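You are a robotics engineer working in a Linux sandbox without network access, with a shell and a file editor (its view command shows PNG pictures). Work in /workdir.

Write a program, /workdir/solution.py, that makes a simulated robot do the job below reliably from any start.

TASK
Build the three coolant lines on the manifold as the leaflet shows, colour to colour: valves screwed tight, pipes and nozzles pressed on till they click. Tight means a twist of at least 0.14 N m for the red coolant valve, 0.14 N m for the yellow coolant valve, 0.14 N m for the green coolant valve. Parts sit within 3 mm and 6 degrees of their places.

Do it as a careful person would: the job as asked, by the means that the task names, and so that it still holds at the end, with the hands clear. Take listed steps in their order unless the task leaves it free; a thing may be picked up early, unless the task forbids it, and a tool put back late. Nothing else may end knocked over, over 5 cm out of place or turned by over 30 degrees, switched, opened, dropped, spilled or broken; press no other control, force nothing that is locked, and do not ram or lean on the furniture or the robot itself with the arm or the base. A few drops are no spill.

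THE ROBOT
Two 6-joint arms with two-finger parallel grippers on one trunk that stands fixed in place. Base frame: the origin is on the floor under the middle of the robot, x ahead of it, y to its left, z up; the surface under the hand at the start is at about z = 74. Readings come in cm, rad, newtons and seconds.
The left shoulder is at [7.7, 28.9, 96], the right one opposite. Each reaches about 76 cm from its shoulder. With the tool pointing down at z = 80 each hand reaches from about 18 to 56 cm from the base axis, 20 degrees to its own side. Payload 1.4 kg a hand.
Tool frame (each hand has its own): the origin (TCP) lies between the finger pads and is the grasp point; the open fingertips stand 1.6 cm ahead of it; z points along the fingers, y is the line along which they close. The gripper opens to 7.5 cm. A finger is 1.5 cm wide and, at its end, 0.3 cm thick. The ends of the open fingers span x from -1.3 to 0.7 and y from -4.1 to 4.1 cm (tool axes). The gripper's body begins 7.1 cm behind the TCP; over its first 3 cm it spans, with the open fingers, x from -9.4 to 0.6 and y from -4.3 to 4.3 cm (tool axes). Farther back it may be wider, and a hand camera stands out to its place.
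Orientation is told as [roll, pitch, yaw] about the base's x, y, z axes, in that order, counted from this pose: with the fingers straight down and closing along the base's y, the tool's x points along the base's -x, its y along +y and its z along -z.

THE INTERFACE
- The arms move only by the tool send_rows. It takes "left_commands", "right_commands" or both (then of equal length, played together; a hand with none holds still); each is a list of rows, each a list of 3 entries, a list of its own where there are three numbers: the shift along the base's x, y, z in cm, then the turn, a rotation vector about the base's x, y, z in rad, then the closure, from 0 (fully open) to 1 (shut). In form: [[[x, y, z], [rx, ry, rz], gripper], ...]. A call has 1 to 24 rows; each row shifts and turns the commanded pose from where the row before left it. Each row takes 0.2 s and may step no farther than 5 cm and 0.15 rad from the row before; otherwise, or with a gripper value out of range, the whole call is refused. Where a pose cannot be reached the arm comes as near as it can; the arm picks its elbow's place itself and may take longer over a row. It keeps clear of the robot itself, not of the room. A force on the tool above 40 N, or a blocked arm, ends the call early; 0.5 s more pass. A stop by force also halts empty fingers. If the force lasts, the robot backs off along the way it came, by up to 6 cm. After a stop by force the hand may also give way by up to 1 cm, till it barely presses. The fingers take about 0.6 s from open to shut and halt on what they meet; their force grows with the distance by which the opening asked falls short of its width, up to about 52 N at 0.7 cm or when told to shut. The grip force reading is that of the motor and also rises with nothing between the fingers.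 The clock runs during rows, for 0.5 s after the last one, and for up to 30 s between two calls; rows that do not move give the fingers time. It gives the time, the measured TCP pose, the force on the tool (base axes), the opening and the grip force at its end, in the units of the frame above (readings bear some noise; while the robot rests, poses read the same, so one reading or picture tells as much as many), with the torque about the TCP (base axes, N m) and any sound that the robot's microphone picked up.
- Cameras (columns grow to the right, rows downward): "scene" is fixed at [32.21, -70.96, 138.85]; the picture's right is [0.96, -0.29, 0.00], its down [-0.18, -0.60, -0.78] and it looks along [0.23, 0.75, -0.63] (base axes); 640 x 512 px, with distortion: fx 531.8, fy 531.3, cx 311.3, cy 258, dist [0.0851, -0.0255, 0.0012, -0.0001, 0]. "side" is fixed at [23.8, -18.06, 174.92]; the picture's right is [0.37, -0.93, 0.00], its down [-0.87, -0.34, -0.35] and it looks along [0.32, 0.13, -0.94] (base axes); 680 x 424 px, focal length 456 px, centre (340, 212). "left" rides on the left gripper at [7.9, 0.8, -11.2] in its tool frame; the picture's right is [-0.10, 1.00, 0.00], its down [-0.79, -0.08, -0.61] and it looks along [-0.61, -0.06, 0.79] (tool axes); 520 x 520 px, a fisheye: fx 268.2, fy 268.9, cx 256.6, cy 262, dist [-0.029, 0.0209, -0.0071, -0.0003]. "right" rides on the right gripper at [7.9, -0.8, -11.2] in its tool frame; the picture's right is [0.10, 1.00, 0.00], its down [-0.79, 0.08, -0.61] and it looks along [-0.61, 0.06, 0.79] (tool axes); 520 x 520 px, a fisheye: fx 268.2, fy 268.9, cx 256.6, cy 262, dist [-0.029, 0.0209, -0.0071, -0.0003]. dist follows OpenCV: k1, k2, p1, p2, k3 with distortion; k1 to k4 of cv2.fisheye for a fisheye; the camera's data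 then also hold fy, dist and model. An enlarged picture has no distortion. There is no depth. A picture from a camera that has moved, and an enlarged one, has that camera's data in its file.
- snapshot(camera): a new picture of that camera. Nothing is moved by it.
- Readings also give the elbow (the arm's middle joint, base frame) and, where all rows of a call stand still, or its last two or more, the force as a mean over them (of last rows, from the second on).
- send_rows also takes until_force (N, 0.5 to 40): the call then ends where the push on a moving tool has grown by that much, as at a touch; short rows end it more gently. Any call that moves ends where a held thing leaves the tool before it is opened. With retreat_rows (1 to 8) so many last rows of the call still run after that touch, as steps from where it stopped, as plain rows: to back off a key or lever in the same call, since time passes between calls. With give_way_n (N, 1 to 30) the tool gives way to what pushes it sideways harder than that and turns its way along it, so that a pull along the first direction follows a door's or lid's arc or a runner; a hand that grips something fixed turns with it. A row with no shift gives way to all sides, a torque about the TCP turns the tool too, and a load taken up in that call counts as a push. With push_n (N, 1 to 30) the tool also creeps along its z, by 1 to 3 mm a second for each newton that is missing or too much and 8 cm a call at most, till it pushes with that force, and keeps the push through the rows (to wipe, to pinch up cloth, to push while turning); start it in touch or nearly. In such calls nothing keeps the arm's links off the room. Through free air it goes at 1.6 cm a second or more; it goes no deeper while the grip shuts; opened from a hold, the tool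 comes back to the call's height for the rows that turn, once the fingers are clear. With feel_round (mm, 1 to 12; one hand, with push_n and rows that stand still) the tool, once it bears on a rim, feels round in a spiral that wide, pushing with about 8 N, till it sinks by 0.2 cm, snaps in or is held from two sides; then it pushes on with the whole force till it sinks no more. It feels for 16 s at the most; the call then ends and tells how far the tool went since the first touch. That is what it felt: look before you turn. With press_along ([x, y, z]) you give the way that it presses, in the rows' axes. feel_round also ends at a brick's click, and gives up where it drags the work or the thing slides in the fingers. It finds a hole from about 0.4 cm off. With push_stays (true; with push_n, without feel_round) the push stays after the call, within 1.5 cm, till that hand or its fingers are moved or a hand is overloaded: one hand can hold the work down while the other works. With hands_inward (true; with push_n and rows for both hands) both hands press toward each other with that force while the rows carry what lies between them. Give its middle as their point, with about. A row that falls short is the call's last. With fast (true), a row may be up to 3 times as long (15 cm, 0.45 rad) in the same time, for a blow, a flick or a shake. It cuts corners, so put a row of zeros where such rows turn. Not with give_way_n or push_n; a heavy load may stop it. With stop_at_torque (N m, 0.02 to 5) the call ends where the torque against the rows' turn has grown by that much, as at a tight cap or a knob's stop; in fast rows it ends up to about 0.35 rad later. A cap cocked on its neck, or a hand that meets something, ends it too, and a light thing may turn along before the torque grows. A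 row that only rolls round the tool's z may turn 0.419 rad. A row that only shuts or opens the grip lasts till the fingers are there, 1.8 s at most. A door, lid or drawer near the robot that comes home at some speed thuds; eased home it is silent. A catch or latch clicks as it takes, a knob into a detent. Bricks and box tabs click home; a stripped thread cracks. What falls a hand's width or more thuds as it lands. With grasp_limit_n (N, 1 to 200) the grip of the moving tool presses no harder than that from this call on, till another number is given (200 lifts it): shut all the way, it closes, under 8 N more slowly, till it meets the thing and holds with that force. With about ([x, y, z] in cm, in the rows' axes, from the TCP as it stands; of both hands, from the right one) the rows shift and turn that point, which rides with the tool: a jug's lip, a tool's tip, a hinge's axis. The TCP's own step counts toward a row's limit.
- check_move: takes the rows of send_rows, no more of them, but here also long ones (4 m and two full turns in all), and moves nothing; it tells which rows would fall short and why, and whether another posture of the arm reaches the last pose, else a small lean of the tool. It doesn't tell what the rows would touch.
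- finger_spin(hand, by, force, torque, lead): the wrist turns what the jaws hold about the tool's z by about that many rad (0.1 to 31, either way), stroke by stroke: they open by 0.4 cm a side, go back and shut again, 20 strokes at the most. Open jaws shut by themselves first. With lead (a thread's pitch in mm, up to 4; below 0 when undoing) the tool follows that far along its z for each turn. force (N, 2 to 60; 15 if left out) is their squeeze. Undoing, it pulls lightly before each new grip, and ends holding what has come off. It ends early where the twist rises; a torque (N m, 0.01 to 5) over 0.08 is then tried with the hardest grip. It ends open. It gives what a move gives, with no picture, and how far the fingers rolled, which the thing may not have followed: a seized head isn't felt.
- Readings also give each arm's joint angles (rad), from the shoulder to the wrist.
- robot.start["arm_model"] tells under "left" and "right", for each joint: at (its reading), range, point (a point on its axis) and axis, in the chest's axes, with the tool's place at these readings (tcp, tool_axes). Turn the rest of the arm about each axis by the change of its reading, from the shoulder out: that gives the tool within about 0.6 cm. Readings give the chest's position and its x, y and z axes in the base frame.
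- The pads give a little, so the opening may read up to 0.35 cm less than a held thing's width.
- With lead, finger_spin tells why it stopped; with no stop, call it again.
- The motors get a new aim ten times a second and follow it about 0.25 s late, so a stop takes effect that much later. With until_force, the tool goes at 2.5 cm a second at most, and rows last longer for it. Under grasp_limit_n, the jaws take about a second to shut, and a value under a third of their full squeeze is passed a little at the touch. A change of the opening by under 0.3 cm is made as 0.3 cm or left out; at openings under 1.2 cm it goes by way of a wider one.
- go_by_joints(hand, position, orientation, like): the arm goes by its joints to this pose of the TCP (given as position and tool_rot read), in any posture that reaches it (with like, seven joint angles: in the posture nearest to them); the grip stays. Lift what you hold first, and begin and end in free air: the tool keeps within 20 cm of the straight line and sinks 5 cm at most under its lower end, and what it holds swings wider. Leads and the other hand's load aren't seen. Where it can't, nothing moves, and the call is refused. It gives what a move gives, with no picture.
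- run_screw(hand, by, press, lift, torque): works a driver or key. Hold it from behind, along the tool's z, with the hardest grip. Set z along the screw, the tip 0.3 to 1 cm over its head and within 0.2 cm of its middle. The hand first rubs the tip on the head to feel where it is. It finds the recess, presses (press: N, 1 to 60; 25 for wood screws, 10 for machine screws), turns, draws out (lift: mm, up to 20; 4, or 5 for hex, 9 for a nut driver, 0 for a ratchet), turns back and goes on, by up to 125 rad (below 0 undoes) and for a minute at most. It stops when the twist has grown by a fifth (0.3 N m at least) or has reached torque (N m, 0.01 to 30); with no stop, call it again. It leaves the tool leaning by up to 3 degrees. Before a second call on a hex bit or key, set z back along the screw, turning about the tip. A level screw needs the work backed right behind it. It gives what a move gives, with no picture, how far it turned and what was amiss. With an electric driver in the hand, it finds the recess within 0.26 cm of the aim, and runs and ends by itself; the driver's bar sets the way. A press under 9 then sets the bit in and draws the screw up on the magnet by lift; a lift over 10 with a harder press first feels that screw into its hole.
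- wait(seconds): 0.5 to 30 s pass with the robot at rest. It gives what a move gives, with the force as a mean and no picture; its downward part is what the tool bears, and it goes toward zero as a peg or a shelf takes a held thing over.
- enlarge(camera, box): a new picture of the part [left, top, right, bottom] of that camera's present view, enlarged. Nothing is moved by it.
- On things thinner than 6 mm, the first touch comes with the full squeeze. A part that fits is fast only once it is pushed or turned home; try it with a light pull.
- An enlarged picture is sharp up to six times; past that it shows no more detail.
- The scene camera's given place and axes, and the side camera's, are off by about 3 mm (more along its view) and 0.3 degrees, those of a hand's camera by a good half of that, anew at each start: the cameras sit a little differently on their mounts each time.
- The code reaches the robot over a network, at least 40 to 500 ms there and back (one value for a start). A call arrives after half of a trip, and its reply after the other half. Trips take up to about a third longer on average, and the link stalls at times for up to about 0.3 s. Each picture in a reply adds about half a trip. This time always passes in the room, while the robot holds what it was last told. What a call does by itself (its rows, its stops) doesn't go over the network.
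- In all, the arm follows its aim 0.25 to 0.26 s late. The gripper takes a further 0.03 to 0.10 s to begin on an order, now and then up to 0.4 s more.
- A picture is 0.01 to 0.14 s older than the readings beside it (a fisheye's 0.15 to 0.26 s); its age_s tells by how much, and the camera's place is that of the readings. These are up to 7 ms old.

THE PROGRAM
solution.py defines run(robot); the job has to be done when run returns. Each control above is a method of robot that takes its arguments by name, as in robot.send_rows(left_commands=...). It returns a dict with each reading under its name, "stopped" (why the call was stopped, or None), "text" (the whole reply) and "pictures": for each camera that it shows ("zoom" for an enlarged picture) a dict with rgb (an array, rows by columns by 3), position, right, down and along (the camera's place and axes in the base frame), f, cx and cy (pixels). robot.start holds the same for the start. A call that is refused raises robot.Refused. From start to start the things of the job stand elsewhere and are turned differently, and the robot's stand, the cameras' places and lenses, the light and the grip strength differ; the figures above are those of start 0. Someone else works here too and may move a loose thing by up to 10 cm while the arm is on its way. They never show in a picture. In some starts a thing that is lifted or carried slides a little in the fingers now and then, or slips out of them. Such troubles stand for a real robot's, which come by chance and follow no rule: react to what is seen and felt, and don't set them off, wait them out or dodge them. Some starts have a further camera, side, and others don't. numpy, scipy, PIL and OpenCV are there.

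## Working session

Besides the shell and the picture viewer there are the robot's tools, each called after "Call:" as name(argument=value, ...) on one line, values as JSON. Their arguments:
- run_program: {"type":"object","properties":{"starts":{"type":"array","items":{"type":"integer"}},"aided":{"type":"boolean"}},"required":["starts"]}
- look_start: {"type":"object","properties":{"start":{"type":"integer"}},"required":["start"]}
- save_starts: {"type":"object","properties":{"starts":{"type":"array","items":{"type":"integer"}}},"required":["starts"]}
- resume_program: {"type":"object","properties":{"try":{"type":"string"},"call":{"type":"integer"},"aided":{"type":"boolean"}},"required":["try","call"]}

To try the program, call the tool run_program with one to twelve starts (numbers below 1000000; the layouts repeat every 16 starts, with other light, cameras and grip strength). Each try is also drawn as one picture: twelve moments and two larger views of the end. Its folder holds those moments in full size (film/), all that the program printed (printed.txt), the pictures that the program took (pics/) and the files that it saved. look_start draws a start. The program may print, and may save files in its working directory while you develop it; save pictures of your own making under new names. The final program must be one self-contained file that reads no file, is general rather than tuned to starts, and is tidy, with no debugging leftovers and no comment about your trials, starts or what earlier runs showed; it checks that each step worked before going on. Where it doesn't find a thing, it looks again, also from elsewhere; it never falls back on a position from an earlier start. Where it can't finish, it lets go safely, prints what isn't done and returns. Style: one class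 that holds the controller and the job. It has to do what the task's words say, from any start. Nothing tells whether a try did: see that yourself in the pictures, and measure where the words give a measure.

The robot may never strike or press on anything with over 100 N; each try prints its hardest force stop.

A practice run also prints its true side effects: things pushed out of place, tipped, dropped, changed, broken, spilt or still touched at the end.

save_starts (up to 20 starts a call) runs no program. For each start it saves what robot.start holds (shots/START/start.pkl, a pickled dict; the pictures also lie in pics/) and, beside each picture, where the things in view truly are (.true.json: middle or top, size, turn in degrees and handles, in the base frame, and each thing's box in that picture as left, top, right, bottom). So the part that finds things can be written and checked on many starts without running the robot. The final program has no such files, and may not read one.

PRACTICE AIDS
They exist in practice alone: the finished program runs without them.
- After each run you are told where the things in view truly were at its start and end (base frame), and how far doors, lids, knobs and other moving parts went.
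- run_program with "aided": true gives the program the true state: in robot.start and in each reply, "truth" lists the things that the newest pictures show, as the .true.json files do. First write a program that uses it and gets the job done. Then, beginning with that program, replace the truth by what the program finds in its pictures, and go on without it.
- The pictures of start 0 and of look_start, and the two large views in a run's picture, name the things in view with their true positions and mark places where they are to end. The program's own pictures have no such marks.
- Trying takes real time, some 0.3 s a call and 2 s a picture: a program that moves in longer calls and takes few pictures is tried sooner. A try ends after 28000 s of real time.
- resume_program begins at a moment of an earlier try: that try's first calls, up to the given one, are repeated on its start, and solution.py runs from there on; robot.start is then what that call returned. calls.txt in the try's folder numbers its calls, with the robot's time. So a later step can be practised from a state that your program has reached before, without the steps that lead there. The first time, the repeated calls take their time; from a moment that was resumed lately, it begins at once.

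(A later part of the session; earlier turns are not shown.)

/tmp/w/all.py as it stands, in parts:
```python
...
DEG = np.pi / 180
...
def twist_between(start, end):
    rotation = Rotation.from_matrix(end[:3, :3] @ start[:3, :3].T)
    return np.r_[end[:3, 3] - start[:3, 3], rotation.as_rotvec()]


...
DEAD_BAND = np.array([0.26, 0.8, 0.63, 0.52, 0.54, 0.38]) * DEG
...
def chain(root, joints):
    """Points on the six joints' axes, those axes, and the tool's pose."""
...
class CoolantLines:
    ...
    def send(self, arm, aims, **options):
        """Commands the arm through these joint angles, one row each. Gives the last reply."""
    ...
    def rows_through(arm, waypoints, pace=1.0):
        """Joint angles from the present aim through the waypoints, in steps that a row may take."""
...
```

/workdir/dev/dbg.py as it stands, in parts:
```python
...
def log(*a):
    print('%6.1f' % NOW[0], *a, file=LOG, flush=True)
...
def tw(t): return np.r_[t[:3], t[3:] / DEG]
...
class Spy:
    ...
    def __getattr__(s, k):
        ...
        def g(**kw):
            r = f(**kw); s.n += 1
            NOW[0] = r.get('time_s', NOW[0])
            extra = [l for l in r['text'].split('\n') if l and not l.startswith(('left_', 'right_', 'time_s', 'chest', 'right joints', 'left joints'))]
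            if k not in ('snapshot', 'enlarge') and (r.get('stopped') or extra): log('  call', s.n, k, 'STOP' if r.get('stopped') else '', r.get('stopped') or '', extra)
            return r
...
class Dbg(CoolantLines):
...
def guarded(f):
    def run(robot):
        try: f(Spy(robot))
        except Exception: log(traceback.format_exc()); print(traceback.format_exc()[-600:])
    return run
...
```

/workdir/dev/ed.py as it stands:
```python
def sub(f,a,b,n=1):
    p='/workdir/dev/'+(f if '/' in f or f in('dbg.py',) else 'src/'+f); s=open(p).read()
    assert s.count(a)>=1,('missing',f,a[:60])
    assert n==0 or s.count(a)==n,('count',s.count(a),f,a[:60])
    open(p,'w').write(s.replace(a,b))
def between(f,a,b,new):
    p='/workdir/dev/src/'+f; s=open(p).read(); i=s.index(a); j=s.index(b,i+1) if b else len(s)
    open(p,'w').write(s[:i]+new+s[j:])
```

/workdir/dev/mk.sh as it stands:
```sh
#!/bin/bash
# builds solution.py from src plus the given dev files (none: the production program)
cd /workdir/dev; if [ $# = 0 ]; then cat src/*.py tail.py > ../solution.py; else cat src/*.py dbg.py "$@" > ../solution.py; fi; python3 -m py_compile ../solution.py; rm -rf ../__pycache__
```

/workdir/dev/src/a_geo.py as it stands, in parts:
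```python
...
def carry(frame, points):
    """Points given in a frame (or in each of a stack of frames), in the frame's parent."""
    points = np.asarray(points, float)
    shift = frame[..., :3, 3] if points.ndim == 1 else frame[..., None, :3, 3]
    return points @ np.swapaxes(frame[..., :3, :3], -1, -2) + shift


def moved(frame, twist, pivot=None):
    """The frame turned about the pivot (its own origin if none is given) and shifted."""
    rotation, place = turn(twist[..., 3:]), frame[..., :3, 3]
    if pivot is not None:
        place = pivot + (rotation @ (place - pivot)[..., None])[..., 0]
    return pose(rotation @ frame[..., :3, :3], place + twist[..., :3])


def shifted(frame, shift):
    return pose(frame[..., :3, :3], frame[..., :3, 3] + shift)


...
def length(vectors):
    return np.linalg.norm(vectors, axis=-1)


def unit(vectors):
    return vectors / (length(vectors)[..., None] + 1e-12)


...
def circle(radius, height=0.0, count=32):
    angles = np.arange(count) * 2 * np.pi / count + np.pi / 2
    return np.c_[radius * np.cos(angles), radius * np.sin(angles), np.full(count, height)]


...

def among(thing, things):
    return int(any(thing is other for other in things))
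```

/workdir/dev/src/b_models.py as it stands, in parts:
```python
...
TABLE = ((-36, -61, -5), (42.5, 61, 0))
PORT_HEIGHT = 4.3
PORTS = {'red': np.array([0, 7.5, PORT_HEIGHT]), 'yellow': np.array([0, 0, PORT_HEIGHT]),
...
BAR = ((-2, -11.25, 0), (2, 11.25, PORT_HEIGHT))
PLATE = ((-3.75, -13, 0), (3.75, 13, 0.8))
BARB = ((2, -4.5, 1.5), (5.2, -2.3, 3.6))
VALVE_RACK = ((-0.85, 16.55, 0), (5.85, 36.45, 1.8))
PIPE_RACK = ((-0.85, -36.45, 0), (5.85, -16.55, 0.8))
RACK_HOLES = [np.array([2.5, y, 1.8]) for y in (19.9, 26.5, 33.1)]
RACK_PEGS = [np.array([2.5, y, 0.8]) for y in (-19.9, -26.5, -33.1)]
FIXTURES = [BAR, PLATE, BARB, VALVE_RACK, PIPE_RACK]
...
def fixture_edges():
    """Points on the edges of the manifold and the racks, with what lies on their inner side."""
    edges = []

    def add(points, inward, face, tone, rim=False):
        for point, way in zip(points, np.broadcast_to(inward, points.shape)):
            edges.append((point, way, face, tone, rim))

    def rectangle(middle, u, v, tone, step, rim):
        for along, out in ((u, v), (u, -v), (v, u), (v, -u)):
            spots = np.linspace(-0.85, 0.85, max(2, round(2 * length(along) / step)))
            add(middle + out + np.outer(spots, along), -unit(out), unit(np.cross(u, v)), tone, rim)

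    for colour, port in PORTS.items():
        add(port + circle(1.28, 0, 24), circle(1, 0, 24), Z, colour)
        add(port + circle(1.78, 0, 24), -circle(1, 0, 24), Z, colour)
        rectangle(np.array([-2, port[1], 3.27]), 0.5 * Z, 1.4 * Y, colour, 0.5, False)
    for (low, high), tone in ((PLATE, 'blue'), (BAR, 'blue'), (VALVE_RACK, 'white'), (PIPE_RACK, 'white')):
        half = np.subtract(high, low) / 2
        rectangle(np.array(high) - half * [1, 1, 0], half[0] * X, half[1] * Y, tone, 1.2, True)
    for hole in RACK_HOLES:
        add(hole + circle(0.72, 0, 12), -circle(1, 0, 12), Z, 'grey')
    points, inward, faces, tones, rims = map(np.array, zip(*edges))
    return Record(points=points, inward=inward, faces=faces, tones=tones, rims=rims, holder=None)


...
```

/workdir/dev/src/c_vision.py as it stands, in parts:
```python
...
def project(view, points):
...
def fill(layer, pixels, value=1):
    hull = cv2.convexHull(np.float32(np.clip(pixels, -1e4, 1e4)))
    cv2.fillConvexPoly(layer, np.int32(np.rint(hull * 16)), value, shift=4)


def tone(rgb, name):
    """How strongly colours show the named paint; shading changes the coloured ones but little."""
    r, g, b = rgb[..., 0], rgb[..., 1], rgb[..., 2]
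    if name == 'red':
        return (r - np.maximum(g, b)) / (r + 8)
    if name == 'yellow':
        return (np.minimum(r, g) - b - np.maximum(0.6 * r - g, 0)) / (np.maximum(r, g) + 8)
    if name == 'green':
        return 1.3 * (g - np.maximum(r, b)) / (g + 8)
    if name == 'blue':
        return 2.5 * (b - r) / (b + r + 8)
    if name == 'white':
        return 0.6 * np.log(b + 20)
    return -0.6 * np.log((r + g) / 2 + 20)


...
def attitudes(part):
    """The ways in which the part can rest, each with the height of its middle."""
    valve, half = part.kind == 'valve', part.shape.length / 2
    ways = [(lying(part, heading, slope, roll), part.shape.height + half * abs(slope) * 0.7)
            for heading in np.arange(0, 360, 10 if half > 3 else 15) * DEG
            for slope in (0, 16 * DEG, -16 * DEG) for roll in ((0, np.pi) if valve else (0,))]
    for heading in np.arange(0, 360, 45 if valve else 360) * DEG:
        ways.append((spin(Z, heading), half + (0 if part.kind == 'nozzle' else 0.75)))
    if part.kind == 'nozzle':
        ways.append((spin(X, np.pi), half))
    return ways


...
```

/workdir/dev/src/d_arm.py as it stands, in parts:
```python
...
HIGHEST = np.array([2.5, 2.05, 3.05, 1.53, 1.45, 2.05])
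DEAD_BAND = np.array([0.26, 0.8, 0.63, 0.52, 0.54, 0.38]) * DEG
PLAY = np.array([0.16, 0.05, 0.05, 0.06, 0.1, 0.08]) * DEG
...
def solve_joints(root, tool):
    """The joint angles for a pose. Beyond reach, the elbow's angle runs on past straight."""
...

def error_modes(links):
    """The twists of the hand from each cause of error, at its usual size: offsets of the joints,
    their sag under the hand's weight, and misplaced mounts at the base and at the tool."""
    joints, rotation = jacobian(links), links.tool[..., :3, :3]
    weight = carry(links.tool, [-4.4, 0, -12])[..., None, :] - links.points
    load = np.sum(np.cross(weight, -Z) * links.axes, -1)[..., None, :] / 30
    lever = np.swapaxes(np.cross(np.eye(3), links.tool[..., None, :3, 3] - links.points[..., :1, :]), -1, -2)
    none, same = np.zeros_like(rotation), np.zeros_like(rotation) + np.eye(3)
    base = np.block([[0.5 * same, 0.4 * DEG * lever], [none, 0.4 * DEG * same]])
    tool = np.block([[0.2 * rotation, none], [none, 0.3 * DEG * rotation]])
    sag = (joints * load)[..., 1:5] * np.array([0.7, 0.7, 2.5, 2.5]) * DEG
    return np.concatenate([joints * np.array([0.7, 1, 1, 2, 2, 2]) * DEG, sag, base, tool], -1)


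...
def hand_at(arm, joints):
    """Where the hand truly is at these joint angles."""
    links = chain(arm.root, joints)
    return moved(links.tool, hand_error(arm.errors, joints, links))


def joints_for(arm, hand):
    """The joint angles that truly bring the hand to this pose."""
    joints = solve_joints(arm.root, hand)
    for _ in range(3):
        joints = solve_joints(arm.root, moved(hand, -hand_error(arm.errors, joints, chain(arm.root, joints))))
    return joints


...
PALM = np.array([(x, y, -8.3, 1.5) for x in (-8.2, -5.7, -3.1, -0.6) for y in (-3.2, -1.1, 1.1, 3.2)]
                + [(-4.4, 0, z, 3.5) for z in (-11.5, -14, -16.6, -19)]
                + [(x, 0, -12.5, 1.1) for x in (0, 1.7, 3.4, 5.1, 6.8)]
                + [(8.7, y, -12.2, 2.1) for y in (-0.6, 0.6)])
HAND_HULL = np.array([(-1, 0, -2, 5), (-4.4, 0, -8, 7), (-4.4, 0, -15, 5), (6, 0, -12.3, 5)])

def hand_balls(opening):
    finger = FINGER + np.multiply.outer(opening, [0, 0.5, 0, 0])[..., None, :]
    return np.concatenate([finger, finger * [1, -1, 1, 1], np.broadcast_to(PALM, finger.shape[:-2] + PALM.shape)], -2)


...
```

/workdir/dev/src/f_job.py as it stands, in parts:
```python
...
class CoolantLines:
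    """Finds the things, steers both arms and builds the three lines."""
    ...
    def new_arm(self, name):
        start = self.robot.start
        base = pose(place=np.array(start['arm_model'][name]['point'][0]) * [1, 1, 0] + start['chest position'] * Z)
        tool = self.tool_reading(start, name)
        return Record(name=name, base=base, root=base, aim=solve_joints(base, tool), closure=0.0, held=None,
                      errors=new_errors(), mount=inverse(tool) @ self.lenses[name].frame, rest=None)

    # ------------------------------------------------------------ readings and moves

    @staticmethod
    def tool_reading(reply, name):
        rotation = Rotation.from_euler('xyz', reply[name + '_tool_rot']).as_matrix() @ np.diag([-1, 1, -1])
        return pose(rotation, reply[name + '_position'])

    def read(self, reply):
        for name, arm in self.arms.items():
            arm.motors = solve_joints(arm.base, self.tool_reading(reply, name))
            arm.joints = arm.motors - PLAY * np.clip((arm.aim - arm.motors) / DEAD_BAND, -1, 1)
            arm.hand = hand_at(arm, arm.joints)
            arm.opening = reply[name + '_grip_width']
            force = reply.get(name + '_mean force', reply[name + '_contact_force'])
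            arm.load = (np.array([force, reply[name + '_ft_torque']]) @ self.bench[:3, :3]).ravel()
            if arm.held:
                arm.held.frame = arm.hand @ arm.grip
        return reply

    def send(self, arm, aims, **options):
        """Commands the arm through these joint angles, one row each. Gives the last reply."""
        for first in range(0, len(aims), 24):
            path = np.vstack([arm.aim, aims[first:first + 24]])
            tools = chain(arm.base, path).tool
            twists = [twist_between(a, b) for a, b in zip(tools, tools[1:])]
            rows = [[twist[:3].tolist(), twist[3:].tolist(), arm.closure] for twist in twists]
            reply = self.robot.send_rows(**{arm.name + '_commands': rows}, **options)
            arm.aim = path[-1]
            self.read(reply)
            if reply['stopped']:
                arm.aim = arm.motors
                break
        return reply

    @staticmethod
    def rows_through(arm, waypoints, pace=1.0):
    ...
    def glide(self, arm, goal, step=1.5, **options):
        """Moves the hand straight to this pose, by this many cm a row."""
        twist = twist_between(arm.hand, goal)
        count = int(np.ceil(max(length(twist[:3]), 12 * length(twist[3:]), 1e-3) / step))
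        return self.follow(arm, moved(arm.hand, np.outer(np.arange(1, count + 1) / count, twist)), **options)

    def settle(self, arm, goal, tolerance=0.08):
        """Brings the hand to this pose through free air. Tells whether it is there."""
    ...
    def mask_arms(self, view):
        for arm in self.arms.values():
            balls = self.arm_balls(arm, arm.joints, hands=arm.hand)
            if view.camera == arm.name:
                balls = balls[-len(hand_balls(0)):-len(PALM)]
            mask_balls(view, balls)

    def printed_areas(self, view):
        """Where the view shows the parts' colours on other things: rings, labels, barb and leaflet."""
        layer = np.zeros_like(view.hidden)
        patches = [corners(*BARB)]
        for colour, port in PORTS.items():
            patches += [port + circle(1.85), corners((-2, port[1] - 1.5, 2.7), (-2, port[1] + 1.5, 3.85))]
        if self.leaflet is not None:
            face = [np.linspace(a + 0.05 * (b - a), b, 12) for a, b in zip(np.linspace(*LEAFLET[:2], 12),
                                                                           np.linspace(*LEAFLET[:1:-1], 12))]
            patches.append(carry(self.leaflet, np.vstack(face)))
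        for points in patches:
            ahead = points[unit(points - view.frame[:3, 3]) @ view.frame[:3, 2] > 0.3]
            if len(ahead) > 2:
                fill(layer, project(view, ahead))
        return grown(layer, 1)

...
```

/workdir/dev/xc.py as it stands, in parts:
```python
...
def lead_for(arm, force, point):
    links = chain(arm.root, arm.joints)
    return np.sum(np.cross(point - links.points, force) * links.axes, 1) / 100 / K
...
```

```bash
cd /workdir/dev; python3 - <<'EOF'
from ed import *
sub('dbg.py', "('left_', 'right_', 'time_s', 'chest', 'right joints', 'left joints')", "('left_', 'right_', 'time_s', 'chest', 'right joints', 'left joints', 'stops so far')")
EOF
cat > x11.py <<'EOF'
@guarded
def run(robot):
    job = Dbg(robot); arm = job.arms['right']; rng = np.random.default_rng(0)
    q0 = np.array([-15, 25, 105, -20, -10, 10]) * DEG
    job.send(arm, job.rows_through(arm, [q0 - 5 * DEG, q0]))
    def rest(tag): log(tag, (arm.aim - arm.motors) / DEG)
    def dither(amp, n, hold):
        seq = [q0 + amp * DEAD_BAND * (1 - k / n) * (-1) ** k for k in range(n) for _ in range(hold)] + [q0]
        job.send(arm, np.array(seq))
    for amp, n, hold in ((3, 10, 1), (2, 8, 2), (4, 16, 1), (2.5, 12, 2)):
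        L = []
        for i in range(6):
            job.send(arm, job.rows_through(arm, [q0 + rng.normal(0, 3, 6) * DEG, q0]))
            dither(amp, n, hold); L.append((arm.aim - arm.motors) / DEG)
        log('dither', amp, n, hold, np.mean(L, 0), np.std(L, 0))
    for pace in (1, .3, .1):
      for s in (1, -1):
        L = []
        for i in range(5):
            job.send(arm, np.vstack([job.rows_through(arm, [q0 + rng.normal(0, 2, 6) * DEG, q0 - s * 3 * DEG]), np.linspace(q0 - s * 3 * DEG, q0, 2 + int(1 / pace))[1:]])); L.append((arm.aim - arm.motors) / DEG)
        log('oneway', pace, s, np.mean(L, 0), np.std(L, 0))
    for i in range(8):
        job.send(arm, job.rows_through(arm, [q0 + np.array([10, -10, 10, 40, 50, 80]) * DEG, q0 + np.array([-10, -10, 10, 40, -50, -80]) * DEG, q0 - 3 * DEG, q0])); rest('loop')
EOF
./mk.sh x11.py
```

```text
(no output)
```

Call:
run_program(starts=[2,5])

```text
start 2: the program ran to its end; ended at 6 s after 3 calls; force stops 0; side effects: none; picture: runs/019_start2/film.png
truly, at the start (base frame, cm): red coolant valve middle [46.0, 13.0, 75.2], turned 141.0 degrees; short jointed pipe middle [58.6, -22.0, 75.2], turned -162.0 degrees; red needle nozzle middle [57.5, -15.4, 74.9], turned -58.0 degrees; yellow coolant valve middle [52.7, 6.3, 75.6], turned 133.0 degrees; long jointed pipe middle [52.5, -27.4, 81.1], turned -90.0 degrees; yellow wide nozzle middle [39.7, 20.0, 75.1], turned -32.0 degrees; green coolant valve middle [40.3, -2.2, 75.2], turned 10.0 degrees; medium jointed pipe middle [52.5, -34.0, 80.1], turned -90.0 degrees; green shower nozzle middle [61.2, 22.4, 75.4], turned 179.0 degrees
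truly, at the end (base frame, cm): red coolant valve middle [46.0, 13.0, 75.2], turned 141.0 degrees; short jointed pipe middle [58.6, -22.0, 75.2], turned -162.0 degrees; red needle nozzle middle [57.5, -15.4, 74.9], turned -58.0 degrees; yellow coolant valve middle [52.7, 6.3, 75.6], turned 133.0 degrees; long jointed pipe middle [52.5, -27.4, 81.1], turned -90.0 degrees; yellow wide nozzle middle [39.7, 20.0, 75.1], turned -32.0 degrees; green coolant valve middle [40.3, -2.2, 75.2], turned 10.0 degrees; medium jointed pipe middle [52.5, -34.0, 80.1], turned -90.0 degrees; green shower nozzle middle [61.2, 22.4, 75.4], turned 179.0 degrees
((arm.aim - arm.motors) / DEG)
    ~~~~~~^^^^^^^^^^^^^^
  File "solution.py", line 1602, in dither
    job.send(arm, np.array(seq))
    ~~~~~~~~^^^^^^^^^^^^^^^^^^^^
  File "solution.py", line 1010, in send
    reply = self.robot.send_rows(**{arm.name + '_commands': rows}, **options)
  File "solution.py", line 1543, in g
    r = f(**kw); s.n += 1
           ~~~~~~~~~~~~^^
Refused: row 2 steps farther than a row can; nothing moved

start 5: the program ran to its end; ended at 5 s after 3 calls; force stops 0; side effects: none; picture: runs/019_start5/film.png
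truly, at the start (base frame, cm): red coolant valve middle [52.7, 12.7, 77.5], turned 162.0 degrees; short jointed pipe middle [61.7, -31.5, 75.2], turned -148.0 degrees; red needle nozzle middle [63.7, -8.0, 74.9], turned 69.0 degrees; yellow coolant valve middle [39.8, 11.2, 75.2], turned 149.0 degrees; long jointed pipe middle [52.5, -27.4, 81.1], turned -90.0 degrees; yellow wide nozzle middle [56.3, -8.8, 75.1], turned -19.0 degrees; green coolant valve middle [46.6, 21.8, 75.2], turned 54.0 degrees; medium jointed pipe middle [52.5, -34.0, 80.1], turned -90.0 degrees; green shower nozzle middle [61.3, 19.5, 75.4], turned -162.0 degrees
truly, at the end (base frame, cm): red coolant valve middle [52.7, 12.7, 77.5], turned 162.0 degrees; short jointed pipe middle [61.7, -31.5, 75.2], turned -148.0 degrees; red needle nozzle middle [63.7, -8.0, 74.9], turned 69.0 degrees; yellow coolant valve middle [39.8, 11.2, 75.2], turned 149.0 degrees; long jointed pipe middle [52.5, -27.4, 81.1], turned -90.0 degrees; yellow wide nozzle middle [56.3, -8.8, 75.1], turned -19.0 degrees; green coolant valve middle [46.6, 21.8, 75.2], turned 54.0 degrees; medium jointed pipe middle [52.5, -34.0, 80.1], turned -90.0 degrees; green shower nozzle middle [61.3, 19.5, 75.4], turned -162.0 degrees; leaflet middle [78.1, -16.4, 87.3], turned -91.0 degrees
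((arm.aim - arm.motors) / DEG)
    ~~~~~~^^^^^^^^^^^^^^
  File "solution.py", line 1602, in dither
    job.send(arm, np.array(seq))
    ~~~~~~~~^^^^^^^^^^^^^^^^^^^^
  File "solution.py", line 1010, in send
    reply = self.robot.send_rows(**{arm.name + '_commands': rows}, **options)
  File "solution.py", line 1543, in g
    r = f(**kw); s.n += 1
           ~~~~~~~~~~~~^^
Refused: row 2 steps farther than a row can; nothing moved
```

```bash
cd /workdir; cut -c1-320 runs/019_start*/log.txt | sed 's/ \+/ /g; s/np.float64//g' | grep -v "measure right"
```

```text
 5.0 Traceback (most recent call last):
 File "solution.py", line 1587, in run
 try: f(Spy(robot))
 ~^^^^^^^^^^^^
 File "solution.py", line 1607, in run
 dither(amp, n, hold); L.append((arm.aim - arm.motors) / DEG)
 ~~~~~~^^^^^^^^^^^^^^
 File "solution.py", line 1602, in dither
 job.send(arm, np.array(seq))
 ~~~~~~~~^^^^^^^^^^^^^^^^^^^^
 File "solution.py", line 1010, in send
 reply = self.robot.send_rows(**{arm.name + '_commands': rows}, **options)
 File "solution.py", line 1543, in g
 r = f(**kw); s.n += 1
 ~~~~~~~~~~~~^^
Refused: row 2 steps farther than a row can; nothing moved

 5.0 Traceback (most recent call last):
 File "solution.py", line 1587, in run
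 try: f(Spy(robot))
 ~^^^^^^^^^^^^
 File "solution.py", line 1607, in run
 dither(amp, n, hold); L.append((arm.aim - arm.motors) / DEG)
 ~~~~~~^^^^^^^^^^^^^^
 File "solution.py", line 1602, in dither
 job.send(arm, np.array(seq))
 ~~~~~~~~^^^^^^^^^^^^^^^^^^^^
 File "solution.py", line 1010, in send
 reply = self.robot.send_rows(**{arm.name + '_commands': rows}, **options)
 File "solution.py", line 1543, in g
 r = f(**kw); s.n += 1
 ~~~~~~~~~~~~^^
Refused: row 2 steps farther than a row can; nothing moved
```

```bash
cd /workdir/dev; sed -i 's/q0 + amp \* DEAD_BAND \* /q0 + amp * DEAD_BAND * [1, 1, -1, 1, 1, 1] * /; s/(4, 16, 1)/(3.3, 18, 1)/' x11.py; sed -i 's/print(traceback.format_exc()\[-600:\])/print(traceback.format_exc()[-150:])/' dbg.py; ./mk.sh x11.py
```

```text
(no output)
```

Call:
run_program(starts=[2,5])

```text
start 2: the program ran to its end; ended at 314 s after 101 calls; force stops 0; side effects: none; picture: runs/020_start2/film.png
truly, at the start (base frame, cm): red coolant valve middle [46.0, 13.0, 75.2], turned 141.0 degrees; short jointed pipe middle [58.6, -22.0, 75.2], turned -162.0 degrees; red needle nozzle middle [57.5, -15.4, 74.9], turned -58.0 degrees; yellow coolant valve middle [52.7, 6.3, 75.6], turned 133.0 degrees; long jointed pipe middle [52.5, -27.4, 81.1], turned -90.0 degrees; yellow wide nozzle middle [39.7, 20.0, 75.1], turned -32.0 degrees; green coolant valve middle [40.3, -2.2, 75.2], turned 10.0 degrees; medium jointed pipe middle [52.5, -34.0, 80.1], turned -90.0 degrees; green shower nozzle middle [61.2, 22.4, 75.4], turned 179.0 degrees
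truly, at the end (base frame, cm): red coolant valve middle [46.0, 13.0, 75.2], turned 141.0 degrees; short jointed pipe middle [58.6, -22.0, 75.2], turned -162.0 degrees; red needle nozzle middle [57.5, -15.4, 74.9], turned -58.0 degrees; yellow coolant valve middle [52.7, 6.3, 75.6], turned 133.0 degrees; long jointed pipe middle [52.5, -27.4, 81.1], turned -90.0 degrees; yellow wide nozzle middle [39.7, 20.0, 75.1], turned -32.0 degrees; green coolant valve middle [40.3, -2.2, 75.2], turned 10.0 degrees; medium jointed pipe middle [52.5, -34.0, 80.1], turned -90.0 degrees; green shower nozzle middle [61.2, 22.4, 75.4], turned 179.0 degrees

start 5: the program ran to its end; ended at 316 s after 101 calls; force stops 0; side effects: none; picture: runs/020_start5/film.png
truly, at the start (base frame, cm): red coolant valve middle [52.7, 12.7, 77.5], turned 162.0 degrees; short jointed pipe middle [61.7, -31.5, 75.2], turned -148.0 degrees; red needle nozzle middle [63.7, -8.0, 74.9], turned 69.0 degrees; yellow coolant valve middle [39.8, 11.2, 75.2], turned 149.0 degrees; long jointed pipe middle [52.5, -27.4, 81.1], turned -90.0 degrees; yellow wide nozzle middle [56.3, -8.8, 75.1], turned -19.0 degrees; green coolant valve middle [46.6, 21.8, 75.2], turned 54.0 degrees; medium jointed pipe middle [52.5, -34.0, 80.1], turned -90.0 degrees; green shower nozzle middle [61.3, 19.5, 75.4], turned -162.0 degrees
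truly, at the end (base frame, cm): red coolant valve middle [52.7, 12.7, 77.5], turned 162.0 degrees; short jointed pipe middle [61.7, -31.5, 75.2], turned -148.0 degrees; red needle nozzle middle [63.7, -8.0, 74.9], turned 69.0 degrees; yellow coolant valve middle [39.8, 11.2, 75.2], turned 149.0 degrees; long jointed pipe middle [52.5, -27.4, 81.1], turned -90.0 degrees; yellow wide nozzle middle [56.3, -8.8, 75.1], turned -19.0 degrees; green coolant valve middle [46.6, 21.8, 75.2], turned 54.0 degrees; medium jointed pipe middle [52.5, -34.0, 80.1], turned -90.0 degrees; green shower nozzle middle [61.3, 19.5, 75.4], turned -162.0 degrees; leaflet middle [78.1, -16.4, 87.3], turned -91.0 degrees
```

```bash
cd /workdir; cut -c1-320 runs/020_start*/log.txt | sed 's/ \+/ /g; s/np.float64//g' | grep -v "measure right"
```

```text
 30.4 dither 3 10 1 [-0.09 -0.14 -0.17 0.05 -0.14 0.11] [0.05 0.11 0.22 0.24 0.1 0.04]
 64.3 dither 2 8 2 [-0.08 -0.09 -0.31 0.22 0.06 0.11] [0.08 0.04 0.11 0.15 0.12 0.11]
 100.7 dither 3.3 18 1 [ 0.04 -0.06 -0.31 0.26 0.1 0.02] [0.03 0.08 0.09 0.17 0.13 0.05]
 149.2 dither 2.5 12 2 [-0.11 -0.08 -0.32 0.22 -0.03 -0.02] [0.12 0.06 0.17 0.13 0.25 0.05]
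 158.2 oneway 1 1 [-0.02 1.21 0.2 1.13 0.22 0.25] [0.14 0.17 0.27 0.21 0.2 0.11]
 167.4 oneway 1 -1 [-0.45 -1.04 -1.08 -0.56 -0.57 -0.49] [0.06 0.09 0.12 0.09 0.13 0.09]
 178.8 oneway 0.3 1 [-0.13 0.97 0.15 1. 0.14 0.23] [0.03 0.07 0.15 0.28 0.06 0.07]
 190.2 oneway 0.3 -1 [-0.6 -1.07 -0.86 -0.2 -0.83 -0.66] [0.07 0.11 0.13 0.08 0.11 0.05]
 208.7 oneway 0.1 1 [-0.21 0.82 0.13 0.95 -0.04 0.34] [0.04 0.07 0.15 0.17 0.13 0.17]
 227.1 oneway 0.1 -1 [-0.49 -1.27 -0.84 0.1 -0.68 -0.56] [0.1 0.1 0.08 0.26 0.24 0.11]
 238.2 loop [0.01 1.16 0.07 0.78 0.39 0.36]
 248.9 loop [-0.05 0.99 -0.06 1.21 0.26 0.33]
 259.8 loop [-0.13 0.94 0.37 0.98 0.09 0.45]
 270.6 loop [-0.19 1.08 -0.22 1.52 0.22 0.35]
 281.5 loop [0.03 0.74 0.16 1.52 0.51 0.15]
 292.4 loop [ 0.11 0.89 -0.08 1.54 0.57 0.38]
 303.2 loop [0.03 0.72 0.08 1.65 0.37 0.37]
 314.3 loop [-0.07 0.88 -0.13 1.31 0.22 0.16]
 30.9 dither 3 10 1 [-0.1 -0.1 -0.3 0.23 0.01 0.04] [0.13 0.05 0.11 0.12 0.22 0.06]
 65.0 dither 2 8 2 [-0.09 -0.07 -0.48 0.31 0.01 0.09] [0.09 0.09 0.13 0.16 0.07 0.07]
 101.7 dither 3.3 18 1 [ 0.04 -0.19 -0.21 0.29 0.12 0.07] [0.07 0.12 0.13 0.14 0.2 0.08]
 150.5 dither 2.5 12 2 [-0.13 -0.12 -0.55 0.59 0.03 -0.07] [0.09 0.14 0.23 0.13 0.1 0.11]
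 159.8 oneway 1 1 [ 0.02 1.24 -0.03 1.31 0.18 0.23] [0.1 0.25 0.45 0.39 0.08 0.08]
 169.0 oneway 1 -1 [-0.61 -1.28 -1.12 -0.43 -0.68 -0.58] [0.17 0.22 0.26 0.4 0.2 0.11]
 180.5 oneway 0.3 1 [-0.06 0.96 0.11 1.3 0.21 0.2 ] [0.13 0.13 0.25 0.18 0.19 0.13]
 192.1 oneway 0.3 -1 [-0.7 -1.01 -1.13 -0.13 -0.95 -0.63] [0.2 0.12 0.16 0.2 0.31 0.16]
 210.8 oneway 0.1 1 [-0.01 0.77 0.12 0.97 0.21 0.18] [0.08 0.15 0.14 0.18 0.18 0.09]
 229.0 oneway 0.1 -1 [-0.61 -1.12 -0.89 -0.04 -0.74 -0.57] [0.12 0.07 0.08 0.21 0.17 0.08]
 239.9 loop [0.17 0.66 0.08 1.64 0.76 0.27]
 250.9 loop [-0.05 0.42 0.52 1.32 0.34 0.16]
 261.8 loop [0.16 0.58 0.73 1.32 0.6 0.36]
 272.7 loop [0.25 0.66 0.21 1.37 0.66 0.37]
 283.6 loop [ 0.02 1.1 -0.3 1.75 0.49 0.16]
 294.5 loop [0.16 1.09 0.01 1.39 0.56 0.35]
 305.4 loop [ 0.38 0.9 -0.37 1.64 0.74 0.39]
 316.3 loop [ 0.1 0.94 -0.06 1.7 0.47 0.09]
```

```bash
cd /workdir/dev; cat > x12.py <<'EOF'
@guarded
def run(robot):
    job = Dbg(robot); arm = job.arms['right']; rng = np.random.default_rng(0)
    q0 = np.array([-15, 25, 105, -20, -10, 10]) * DEG
    job.send(arm, job.rows_through(arm, [q0 - 5 * DEG, q0]))
    def dither(tag):
        T = []
        for i in range(3):
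            job.send(arm, np.array([q0 + 2.5 * DEAD_BAND * [1, 1, -1, 1, 1, 1] * (1 - k / 12) * (-1) ** k for k in range(12)] + [q0]))
            T.append(tw(twist_between(chain(arm.base, arm.aim).tool, chain(arm.base, arm.motors).tool)))
        log(tag, np.mean(T, 0), np.std(T, 0))
    dither('first')
    s, r = np.array([.004, .0004, 0]), np.array([.0004, .00004, 0])
    for i in range(10): robot.send_rows(right_commands=[[(k * s).tolist(), (k * r).tolist(), 0] for k in (1, 1, -2) * 8])
    dither('tiny')
    for i in range(30): robot.send_rows(right_commands=[[[0, 0, 0], [0, 0, 0], 0]])
    dither('idle calls')
    for i in range(15):
        for k in (1, -1): robot.send_rows(right_commands=[[[2 * k, 0, 0], [0, 0, 0], 0]])
    dither('shift calls')
    for i in range(15):
        for k in (1, -1): robot.send_rows(right_commands=[[[0, 0, 0], [0, .1 * k, 0], 0]])
    dither('turn calls')
    for i in range(5): robot.send_rows(right_commands=[[[2 * k, 0, 0], [0, .1 * k, 0], 0] for k in (1, -1) * 12])
    dither('long calls')
EOF
./mk.sh x12.py
```

```text
(no output)
```

Call:
run_program(starts=[2])

```text
start 2: the program ran to its end; ended at 243 s after 124 calls; force stops 0; side effects: none; picture: runs/021_start2/film.png
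truly, at the start (base frame, cm): red coolant valve middle [46.0, 13.0, 75.2], turned 141.0 degrees; short jointed pipe middle [58.6, -22.0, 75.2], turned -162.0 degrees; red needle nozzle middle [57.5, -15.4, 74.9], turned -58.0 degrees; yellow coolant valve middle [52.7, 6.3, 75.6], turned 133.0 degrees; long jointed pipe middle [52.5, -27.4, 81.1], turned -90.0 degrees; yellow wide nozzle middle [39.7, 20.0, 75.1], turned -32.0 degrees; green coolant valve middle [40.3, -2.2, 75.2], turned 10.0 degrees; medium jointed pipe middle [52.5, -34.0, 80.1], turned -90.0 degrees; green shower nozzle middle [61.2, 22.4, 75.4], turned 179.0 degrees
truly, at the end (base frame, cm): red coolant valve middle [46.0, 13.0, 75.2], turned 141.0 degrees; short jointed pipe middle [58.6, -22.0, 75.2], turned -162.0 degrees; red needle nozzle middle [57.5, -15.4, 74.9], turned -58.0 degrees; yellow coolant valve middle [52.7, 6.3, 75.6], turned 133.0 degrees; long jointed pipe middle [52.5, -27.4, 81.1], turned -90.0 degrees; yellow wide nozzle middle [39.7, 20.0, 75.1], turned -32.0 degrees; green coolant valve middle [40.3, -2.2, 75.2], turned 10.0 degrees; medium jointed pipe middle [52.5, -34.0, 80.1], turned -90.0 degrees; green shower nozzle middle [61.2, 22.4, 75.4], turned 179.0 degrees
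```

```bash
cd /workdir; cut -c1-320 runs/021_start*/log.txt | sed 's/ \+/ /g; s/np.float64//g' | grep -v "measure right"
```

```text
 14.1 first [-0. 0.15 -0.26 -0.01 0.29 0.08] [0.02 0.05 0.02 0.12 0.07 0.11]
 80.6 tiny [-0.75 0.24 -0.23 -0.81 0.25 -0.04] [0.02 0.05 0.06 0.08 0.17 0.08]
 122.0 idle calls [-0.82 0.31 -0.28 -0.84 0.25 -0.17] [0.03 0.01 0.04 0.07 0.03 0.08]
 162.9 shift calls [-0.8 0.49 -0.25 -0.71 0.24 -0.02] [0.03 0.06 0.1 0.09 0.1 0.11]
 204.3 turn calls [-0.76 0.59 -0.26 -0.84 0.23 -0.1 ] [0.07 0.05 0.09 0.07 0.17 0.09]
 242.6 long calls [-0.82 0.71 -0.2 -0.81 0.23 -0.12] [0.04 0.04 0.07 0.05 0.03 0.06]
```

```bash
cd /workdir/dev; python3 - <<'EOF'
from ed import *
# heights
sub('b_models.py', "PORT_HEIGHT = 4.3", "PORT_HEIGHT = 4.2")
sub('b_models.py', "(3.75, 13, 0.8)", "(3.75, 13, 0.7)")
sub('b_models.py', "((2, -4.5, 1.5), (5.2, -2.3, 3.6))", "((2, -4.5, 1.4), (5.2, -2.3, 3.5))")
sub('b_models.py', "(5.85, 36.45, 1.8)", "(5.85, 36.45, 1.7)")
sub('b_models.py', "(5.85, -16.55, 0.8)", "(5.85, -16.55, 0.7)")
sub('b_models.py', "[2.5, y, 1.8]", "[2.5, y, 1.7]")
sub('b_models.py', "[2.5, y, 0.8]", "[2.5, y, 0.7]")
sub('b_models.py', "port[1], 3.27]", "port[1], 3.17]")
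sub('c_vision.py', "else 0.75)))", "else 0.65)))")
sub('f_job.py', "port[1] - 1.5, 2.7), (-2, port[1] + 1.5, 3.85)", "port[1] - 1.5, 2.6), (-2, port[1] + 1.5, 3.75)")
sub('a_geo.py', "\n\n\ndef among(thing, things):\n    return int(any(thing is other for other in things))\n", '''

def among(thing, things):
    return int(any(thing is other for other in things))


def longest_run(flags):
    """The indices of the longest unbroken run of true flags round a circle."""
    twice = np.tile(flags, 2)
    runs = np.split(np.arange(len(twice)), np.flatnonzero(np.diff(twice)) + 1)
    return max((run for run in runs if twice[run[0]]), key=len, default=np.zeros(0, int))[:len(flags)] % len(flags)


def ensure(condition, trouble):
    if not condition:
        raise RuntimeError(trouble)

''')
sub('d_arm.py', "PLAY = ", "STIFFNESS = np.array([80, 80, 80, 10, 10, 10]) * 100.0\nROW_GRAIN = np.repeat([0.01, 0.01 * DEG], 3)\nPLAY = ")
sub('d_arm.py', "DEAD_BAND = np.array([0.26, 0.8, 0.63, 0.52, 0.54, 0.38]) * DEG", "DEAD_BAND = np.array([0.26, 0.9, 0.55, 0.52, 0.48, 0.4]) * DEG")
sub('d_arm.py', "def error_modes(links):", '''def lead_for(links, force, point):
    """How far the soft joints' commands have to be ahead of them to exert this force at the point."""
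    return np.sum(np.cross(point[..., None, :] - links.points, force) * links.axes, -1) / STIFFNESS


def error_modes(links):''')
sub('d_arm.py', "HAND_HULL = ", "PALM_FACE = np.array(list(product(np.linspace(-9.4, 0.7, 5), np.linspace(-4.5, 4.5, 9), (-6.9, -9, -12))))\nHAND_HULL = ")
sub('c_vision.py', "def tone(rgb, name):", '''def fill_ahead(view, layer, points):
    """Fills the outline of those points that lie ahead of the camera."""
    ahead = points[unit(points - view.frame[:3, 3]) @ view.frame[:3, 2] > 0.3]
    if len(ahead) > 2:
        fill(layer, project(view, ahead))


def tone(rgb, name):''')
sub('f_job.py', '''            ahead = points[unit(points - view.frame[:3, 3]) @ view.frame[:3, 2] > 0.3]
            if len(ahead) > 2:
                fill(layer, project(view, ahead))
''', '''            fill_ahead(view, layer, points)
''')
sub('f_job.py', '''                balls = balls[-len(hand_balls(0)):-len(PALM)]
''', '''                balls = balls[-len(hand_balls(0)):-len(PALM)]
                fill_ahead(view, view.hidden, carry(arm.hand, PALM_FACE))
''')
sub('f_job.py', "root=base, aim=solve_joints(base, tool), closure", "root=base, command=tool, closure")
sub('f_job.py', '''            arm.motors = solve_joints(arm.base, self.tool_reading(reply, name))
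''', '''            arm.aim, arm.motors = solve_joints(arm.base, np.array([arm.command, self.tool_reading(reply, name)]))
''')
between('f_job.py', "        for first in range(0, len(aims), 24):", "    @staticmethod\n    def rows_through", '''        for first in range(0, len(aims), 24):
            command, rows = arm.command, []
            for tool in chain(arm.base, np.array(aims[first:first + 24])).tool:
                step = np.round(twist_between(command, tool) / ROW_GRAIN) * ROW_GRAIN
                command = moved(command, step)
                rows.append([step[:3].tolist(), step[3:].tolist(), arm.closure])
            reply = self.robot.send_rows(**{arm.name + '_commands': rows}, **options)
            arm.command = self.tool_reading(reply, arm.name) if reply['stopped'] else command
            self.read(reply)
            if reply['stopped']:
                break
        return reply

''')
EOF
cat x1.py; cat t10.py; cat > x13.py <<'EOF'
@guarded
def run(robot):
    job = Dbg(robot); arm = job.arms['right']; rng = np.random.default_rng(0)
    def lat(goal): return twist_between(arm.hand, goal)[:3]
    def dither(q): job.send(arm, np.array([q + 2.2 * DEAD_BAND * [1, 1, -1, 1, 1, 1] * (1 - k / 10) * (-1) ** k for k in range(10)] + [q]))
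    R = {k: [] for k in 'abc'}
    for i in range(9):
        q0 = np.array([[-15, 30, 95, -15, -10, 10], [-5, 42, 78, 10, 30, 25], [-20, 50, 50, 55, -15, -40]][i % 3]) * DEG + rng.normal(0, 3, 6) * DEG
        goal = hand_at(arm, q0)
        for method in 'abc':
            job.send(arm, job.rows_through(arm, [q0 + rng.normal(0, 2, 6) * DEG - [0, .1, 0, 0, 0, 0]])); n = robot.n
            if method == 'a':
                CoolantLines.settle(job, arm, shifted(goal, .5 * Z), .12); e0 = lat(goal); job.glide(arm, shifted(goal, -.2 * Z), .3)
            if method == 'b':
                top = shifted(goal, .7 * Z); q = joints_for(arm, top); off = 0; job.glide(arm, top)
                for k in range(2):
                    dither(q + off); off = off + .8 * (q - arm.joints)
                    if length(lat(top)[:2]) < .1: break
                e0 = lat(goal); job.glide(arm, shifted(goal, -.2 * Z), .3)
            if method == 'c':
                for h in (2.5, 1.7, 1.0, .45): job.glide(arm, shifted(goal, h * Z), .4 if h < 2 else 1.5)
                e0 = lat(goal); job.glide(arm, shifted(goal, -.2 * Z), .3)
            e = lat(goal); R[method].append(np.r_[length(e0[:2]), length(e[:2]), e[2] - .2, robot.n - n]); log(i, method, e0, e, (arm.aim - arm.motors) / DEG)
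    for m in R: log(m, np.sqrt(np.mean(np.square(R[m]), 0)), np.max(np.abs(R[m]), 0))
EOF
./mk.sh x13.py
```

```text
@guarded
def run(robot):
    job = Dbg(robot); ok = job.prepare(); log('prepared', ok, job.bench[:3, 3], 'leaflet', job.leaflet[:3, 3], np.arctan2(job.leaflet[1, 0], job.leaflet[0, 0]) / DEG, [a.rest[0] / DEG for a in job.arms.values()])
    ok = job.survey(job.parts)
    for p in job.parts: log(pp(p))
    for a in job.arms.values(): job.park(a)
    for c in job.fixed_cameras:
        v = job.picture(c)
        for u in project(v, carry(job.leaflet, np.vstack([np.linspace(a, b, 30) for a, b in zip(LEAFLET, np.roll(LEAFLET, -1, 0))]))): cv2.circle(v.image, tuple(int(x) for x in np.rint(u)), 1, (255, 0, 0), -1)
        shot(v, job, 'all')
    job.save('survey'); print(ok)
from lib import *
for d in sorted(glob.glob(f'/workdir/runs/{sys.argv[1]}_start*')):
    s=int(d.split('start')[1]); job=state(d.split('/')[-1],'survey'); print('start',s)
    for kind in KINDS:
        for p in [p for p in job.parts if p.kind==kind]:
            t=time.time(); mc={n:job.mounting_costs(a,p) for n,a in job.arms.items()}; t1=time.time()
            plan=job.plan_mounting_pick(p,job.arms.values(),mc)
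            print('  ',pp(p)[:-8],'|',[(len(m),round(float(min(m.values(),default=9)),1)) for m in mc.values()],pl(plan,p) and pl(plan,p).split(' q ')[0], '%.1f %.1f'%(t1-t,time.time()-t1))
            p.frame=pose(place=job.seat(p)); p.mounted=True
```

Call:
run_program(starts=[2,21])

```text
start 2: the program ran to its end; ended at 220 s after 142 calls; force stops 0; side effects: none; picture: runs/022_start2/film.png
truly, at the start (base frame, cm): red coolant valve middle [46.0, 13.0, 75.2], turned 141.0 degrees; short jointed pipe middle [58.6, -22.0, 75.2], turned -162.0 degrees; red needle nozzle middle [57.5, -15.4, 74.9], turned -58.0 degrees; yellow coolant valve middle [52.7, 6.3, 75.6], turned 133.0 degrees; long jointed pipe middle [52.5, -27.4, 81.1], turned -90.0 degrees; yellow wide nozzle middle [39.7, 20.0, 75.1], turned -32.0 degrees; green coolant valve middle [40.3, -2.2, 75.2], turned 10.0 degrees; medium jointed pipe middle [52.5, -34.0, 80.1], turned -90.0 degrees; green shower nozzle middle [61.2, 22.4, 75.4], turned 179.0 degrees
truly, at the end (base frame, cm): red coolant valve middle [46.0, 13.0, 75.2], turned 141.0 degrees; short jointed pipe middle [58.6, -22.0, 75.2], turned -162.0 degrees; red needle nozzle middle [57.5, -15.4, 74.9], turned -58.0 degrees; yellow coolant valve middle [52.7, 6.3, 75.6], turned 133.0 degrees; long jointed pipe middle [51.5, -28.7, 81.2], turned -86.0 degrees; yellow wide nozzle middle [39.7, 20.0, 75.1], turned -32.0 degrees; green coolant valve middle [40.3, -2.2, 75.2], turned 10.0 degrees; medium jointed pipe middle [52.5, -34.0, 80.1], turned -90.0 degrees; green shower nozzle middle [61.2, 22.4, 75.4], turned 179.0 degrees

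start 21: the program ran to its end; ended at 213 s after 148 calls; force stops 0; side effects: none; picture: runs/022_start21/film.png
truly, at the start (base frame, cm): red coolant valve middle [52.7, 12.7, 77.5], turned 162.0 degrees; short jointed pipe middle [61.7, -31.4, 75.2], turned -148.0 degrees; red needle nozzle middle [63.7, -8.0, 74.9], turned 69.0 degrees; yellow coolant valve middle [39.8, 11.2, 75.2], turned 149.0 degrees; long jointed pipe middle [52.5, -27.4, 81.1], turned -90.0 degrees; yellow wide nozzle middle [56.3, -8.8, 75.1], turned -19.0 degrees; green coolant valve middle [46.6, 21.8, 75.2], turned 54.0 degrees; medium jointed pipe middle [52.5, -34.0, 80.1], turned -90.0 degrees; green shower nozzle middle [61.3, 19.5, 75.4], turned -162.0 degrees
truly, at the end (base frame, cm): red coolant valve middle [52.7, 12.7, 77.5], turned 162.0 degrees; short jointed pipe middle [61.7, -31.4, 75.2], turned -148.0 degrees; red needle nozzle middle [63.7, -8.0, 74.9], turned 69.0 degrees; yellow coolant valve middle [39.8, 11.2, 75.2], turned 149.0 degrees; long jointed pipe middle [51.7, -29.0, 81.2], turned -84.0 degrees; yellow wide nozzle middle [56.3, -8.8, 75.1], turned -19.0 degrees; green coolant valve middle [46.6, 21.8, 75.2], turned 54.0 degrees; medium jointed pipe middle [52.5, -34.0, 80.1], turned -90.0 degrees; green shower nozzle middle [61.3, 19.5, 75.4], turned -162.0 degrees; leaflet middle [78.1, -16.4, 87.3], turned -91.0 degrees
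```

```bash
cd /workdir; cut -c1-320 runs/022_start2/log.txt | sed 's/ \+/ /g; s/np.float64//g' | grep -v "measure right"; tail -3 runs/022_start21/log.txt
```

```text
 6.1 0 a [ 0.02 -0.11 -0.47] [-0.01 0.12 0.33] [-0.29 0.7 0.73 -0.73 -0.35 0.39]
 13.8 0 b [-0.01 -0.08 -0.37] [-0.12 -0.05 -0.16] [-0.38 0.92 0.84 -0.63 -0.2 -0. ]
 21.2 0 c [ 0.07 -0.1 -0.54] [0.01 0.16 0.25] [-0.12 0.86 0.3 -0.3 0.69 -0.27]
 26.3 1 a [-0.09 0.04 -0.54] [-0.12 -0.08 -0.09] [ 0.1 0.7 0.88 -0.59 -0.55 -0.41]
 36.2 1 b [ 0.05 0.02 -0.44] [-0.05 0.09 -0.14] [-0.02 0.94 0.78 -0.67 -0.07 0.41]
 44.0 1 c [ 0.06 0.24 -0.44] [ 0.01 -0.13 0.27] [ 0.14 0.83 0.38 -0.43 -0.58 0.24]
 53.9 2 a [ 0.05 0.15 -0.46] [0.16 0.03 0.34] [ 0.28 -0.99 0.06 -0.21 0.41 -0.53]
 61.1 2 b [-0.07 -0.02 -0.76] [-0.01 -0.1 0.38] [-0.06 0.74 0.14 -0.14 0.44 -0.32]
 68.8 2 c [-0.06 -0.05 -0.63] [-0.11 0.01 0.04] [-0.27 0.98 0.32 -0.14 -0.34 -0.18]
 77.7 3 a [ 0.01 -0.15 -0.34] [-0.19 0.01 -0.23] [-0.27 0.85 0.83 -0.26 0.33 0.35]
 84.2 3 b [-0.02 -0.08 -0.35] [-0.07 0.06 -0.16] [-0.23 0.99 0.63 -0.38 -0.49 0.39]
 91.7 3 c [ 0.02 0.04 -0.43] [-0.04 0.08 0.2 ] [-0.24 0.72 0.49 -0.35 -0.51 0.31]
 97.8 4 a [-0. -0.02 -0.39] [-0.01 -0.14 0.26] [ 0.18 0.89 0.67 -0.79 0.39 0.36]
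 105.3 4 b [-0.08 0.02 -0.42] [-0.03 -0.04 0.19] [-0.02 -0.43 0.55 -0.47 -0.37 0.42]
 113.0 4 c [-0.01 -0.08 -0.3 ] [-0.06 -0.09 0.14] [-0.33 0.94 0.48 -0.37 -0.25 -0.38]
 123.1 5 a [-0.08 -0.02 -0.37] [ 0.05 -0.05 0.35] [-0.29 -0.89 0.5 -0.56 -0.45 0.24]
 133.1 5 b [-0.05 0.07 -0.73] [ 0.17 -0.02 0.63] [ 0.33 -1.27 0.63 -0.87 0.45 0.3 ]
 140.4 5 c [-0.03 0.03 -0.37] [-0.06 -0.02 0.05] [ 0.2 -1.66 1.36 -1.18 0.55 0.78]
 150.2 6 a [ 0.15 0.05 -0.15] [-0.08 0.09 -0.36] [ 0.33 0.92 1. -0.55 0.58 0.31]
 158.0 6 b [ 0.03 -0.04 -0.29] [-0.07 0.05 -0.05] [-0.28 0.81 0.79 -0.57 -0.48 0. ]
 165.7 6 c [ 0.03 0.2 -0.56] [0.03 0.02 0.3 ] [ 0.22 0.75 0.46 -0.41 0.35 -0.36]
 176.9 7 a [-0.81 -0.04 -2.12] [-2.48 0.59 -3.18] [-0.09 8.16 4.99 6.17 2.37 0.06]
 188.8 7 b [-0.41 0. -2.18] [-1.26 -0.17 -2.67] [-0.11 4. 2.41 0.88 0.72 1.02]
 198.5 7 c [-1.09 -0.06 -2.54] [-1.23 0.07 -2.49] [-0.13 4.97 3.32 1.7 1.44 0.83]
 205.2 8 a [-0.04 -0.07 -0.51] [ 0.06 -0.02 0.63] [-0.34 -1.23 0.65 -0.6 -0.44 0.49]
 212.5 8 b [ 0.05 -0.03 -0.4 ] [ 0.07 -0.03 0.46] [-0. -1.36 1.08 -1.07 0.4 -0.33]
 219.9 8 c [ 0.04 0.07 -0.55] [0.05 0.01 0.3 ] [ 0.29 -1.03 -0.04 -0.09 0.61 0.18]
 219.9 a [0.29 0.86 1.17 4.78] [0.81 2.55 3.38 6. ]
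 219.9 b [0.15 0.44 1. 3.37] [0.41 1.27 2.87 4. ]
 219.9 c [0.38 0.42 0.9 5. ] [1.09 1.23 2.69 5. ]
 213.2 a [0.26 0.5  0.96 5.  ] [0.69 1.41 2.8  6.  ]
 213.2 b [0.21 0.37 0.94 3.7 ] [0.53 1.02 2.68 4.  ]
 213.2 c [0.27 0.34 0.89 5.  ] [0.64 0.89 2.63 5.  ]
```

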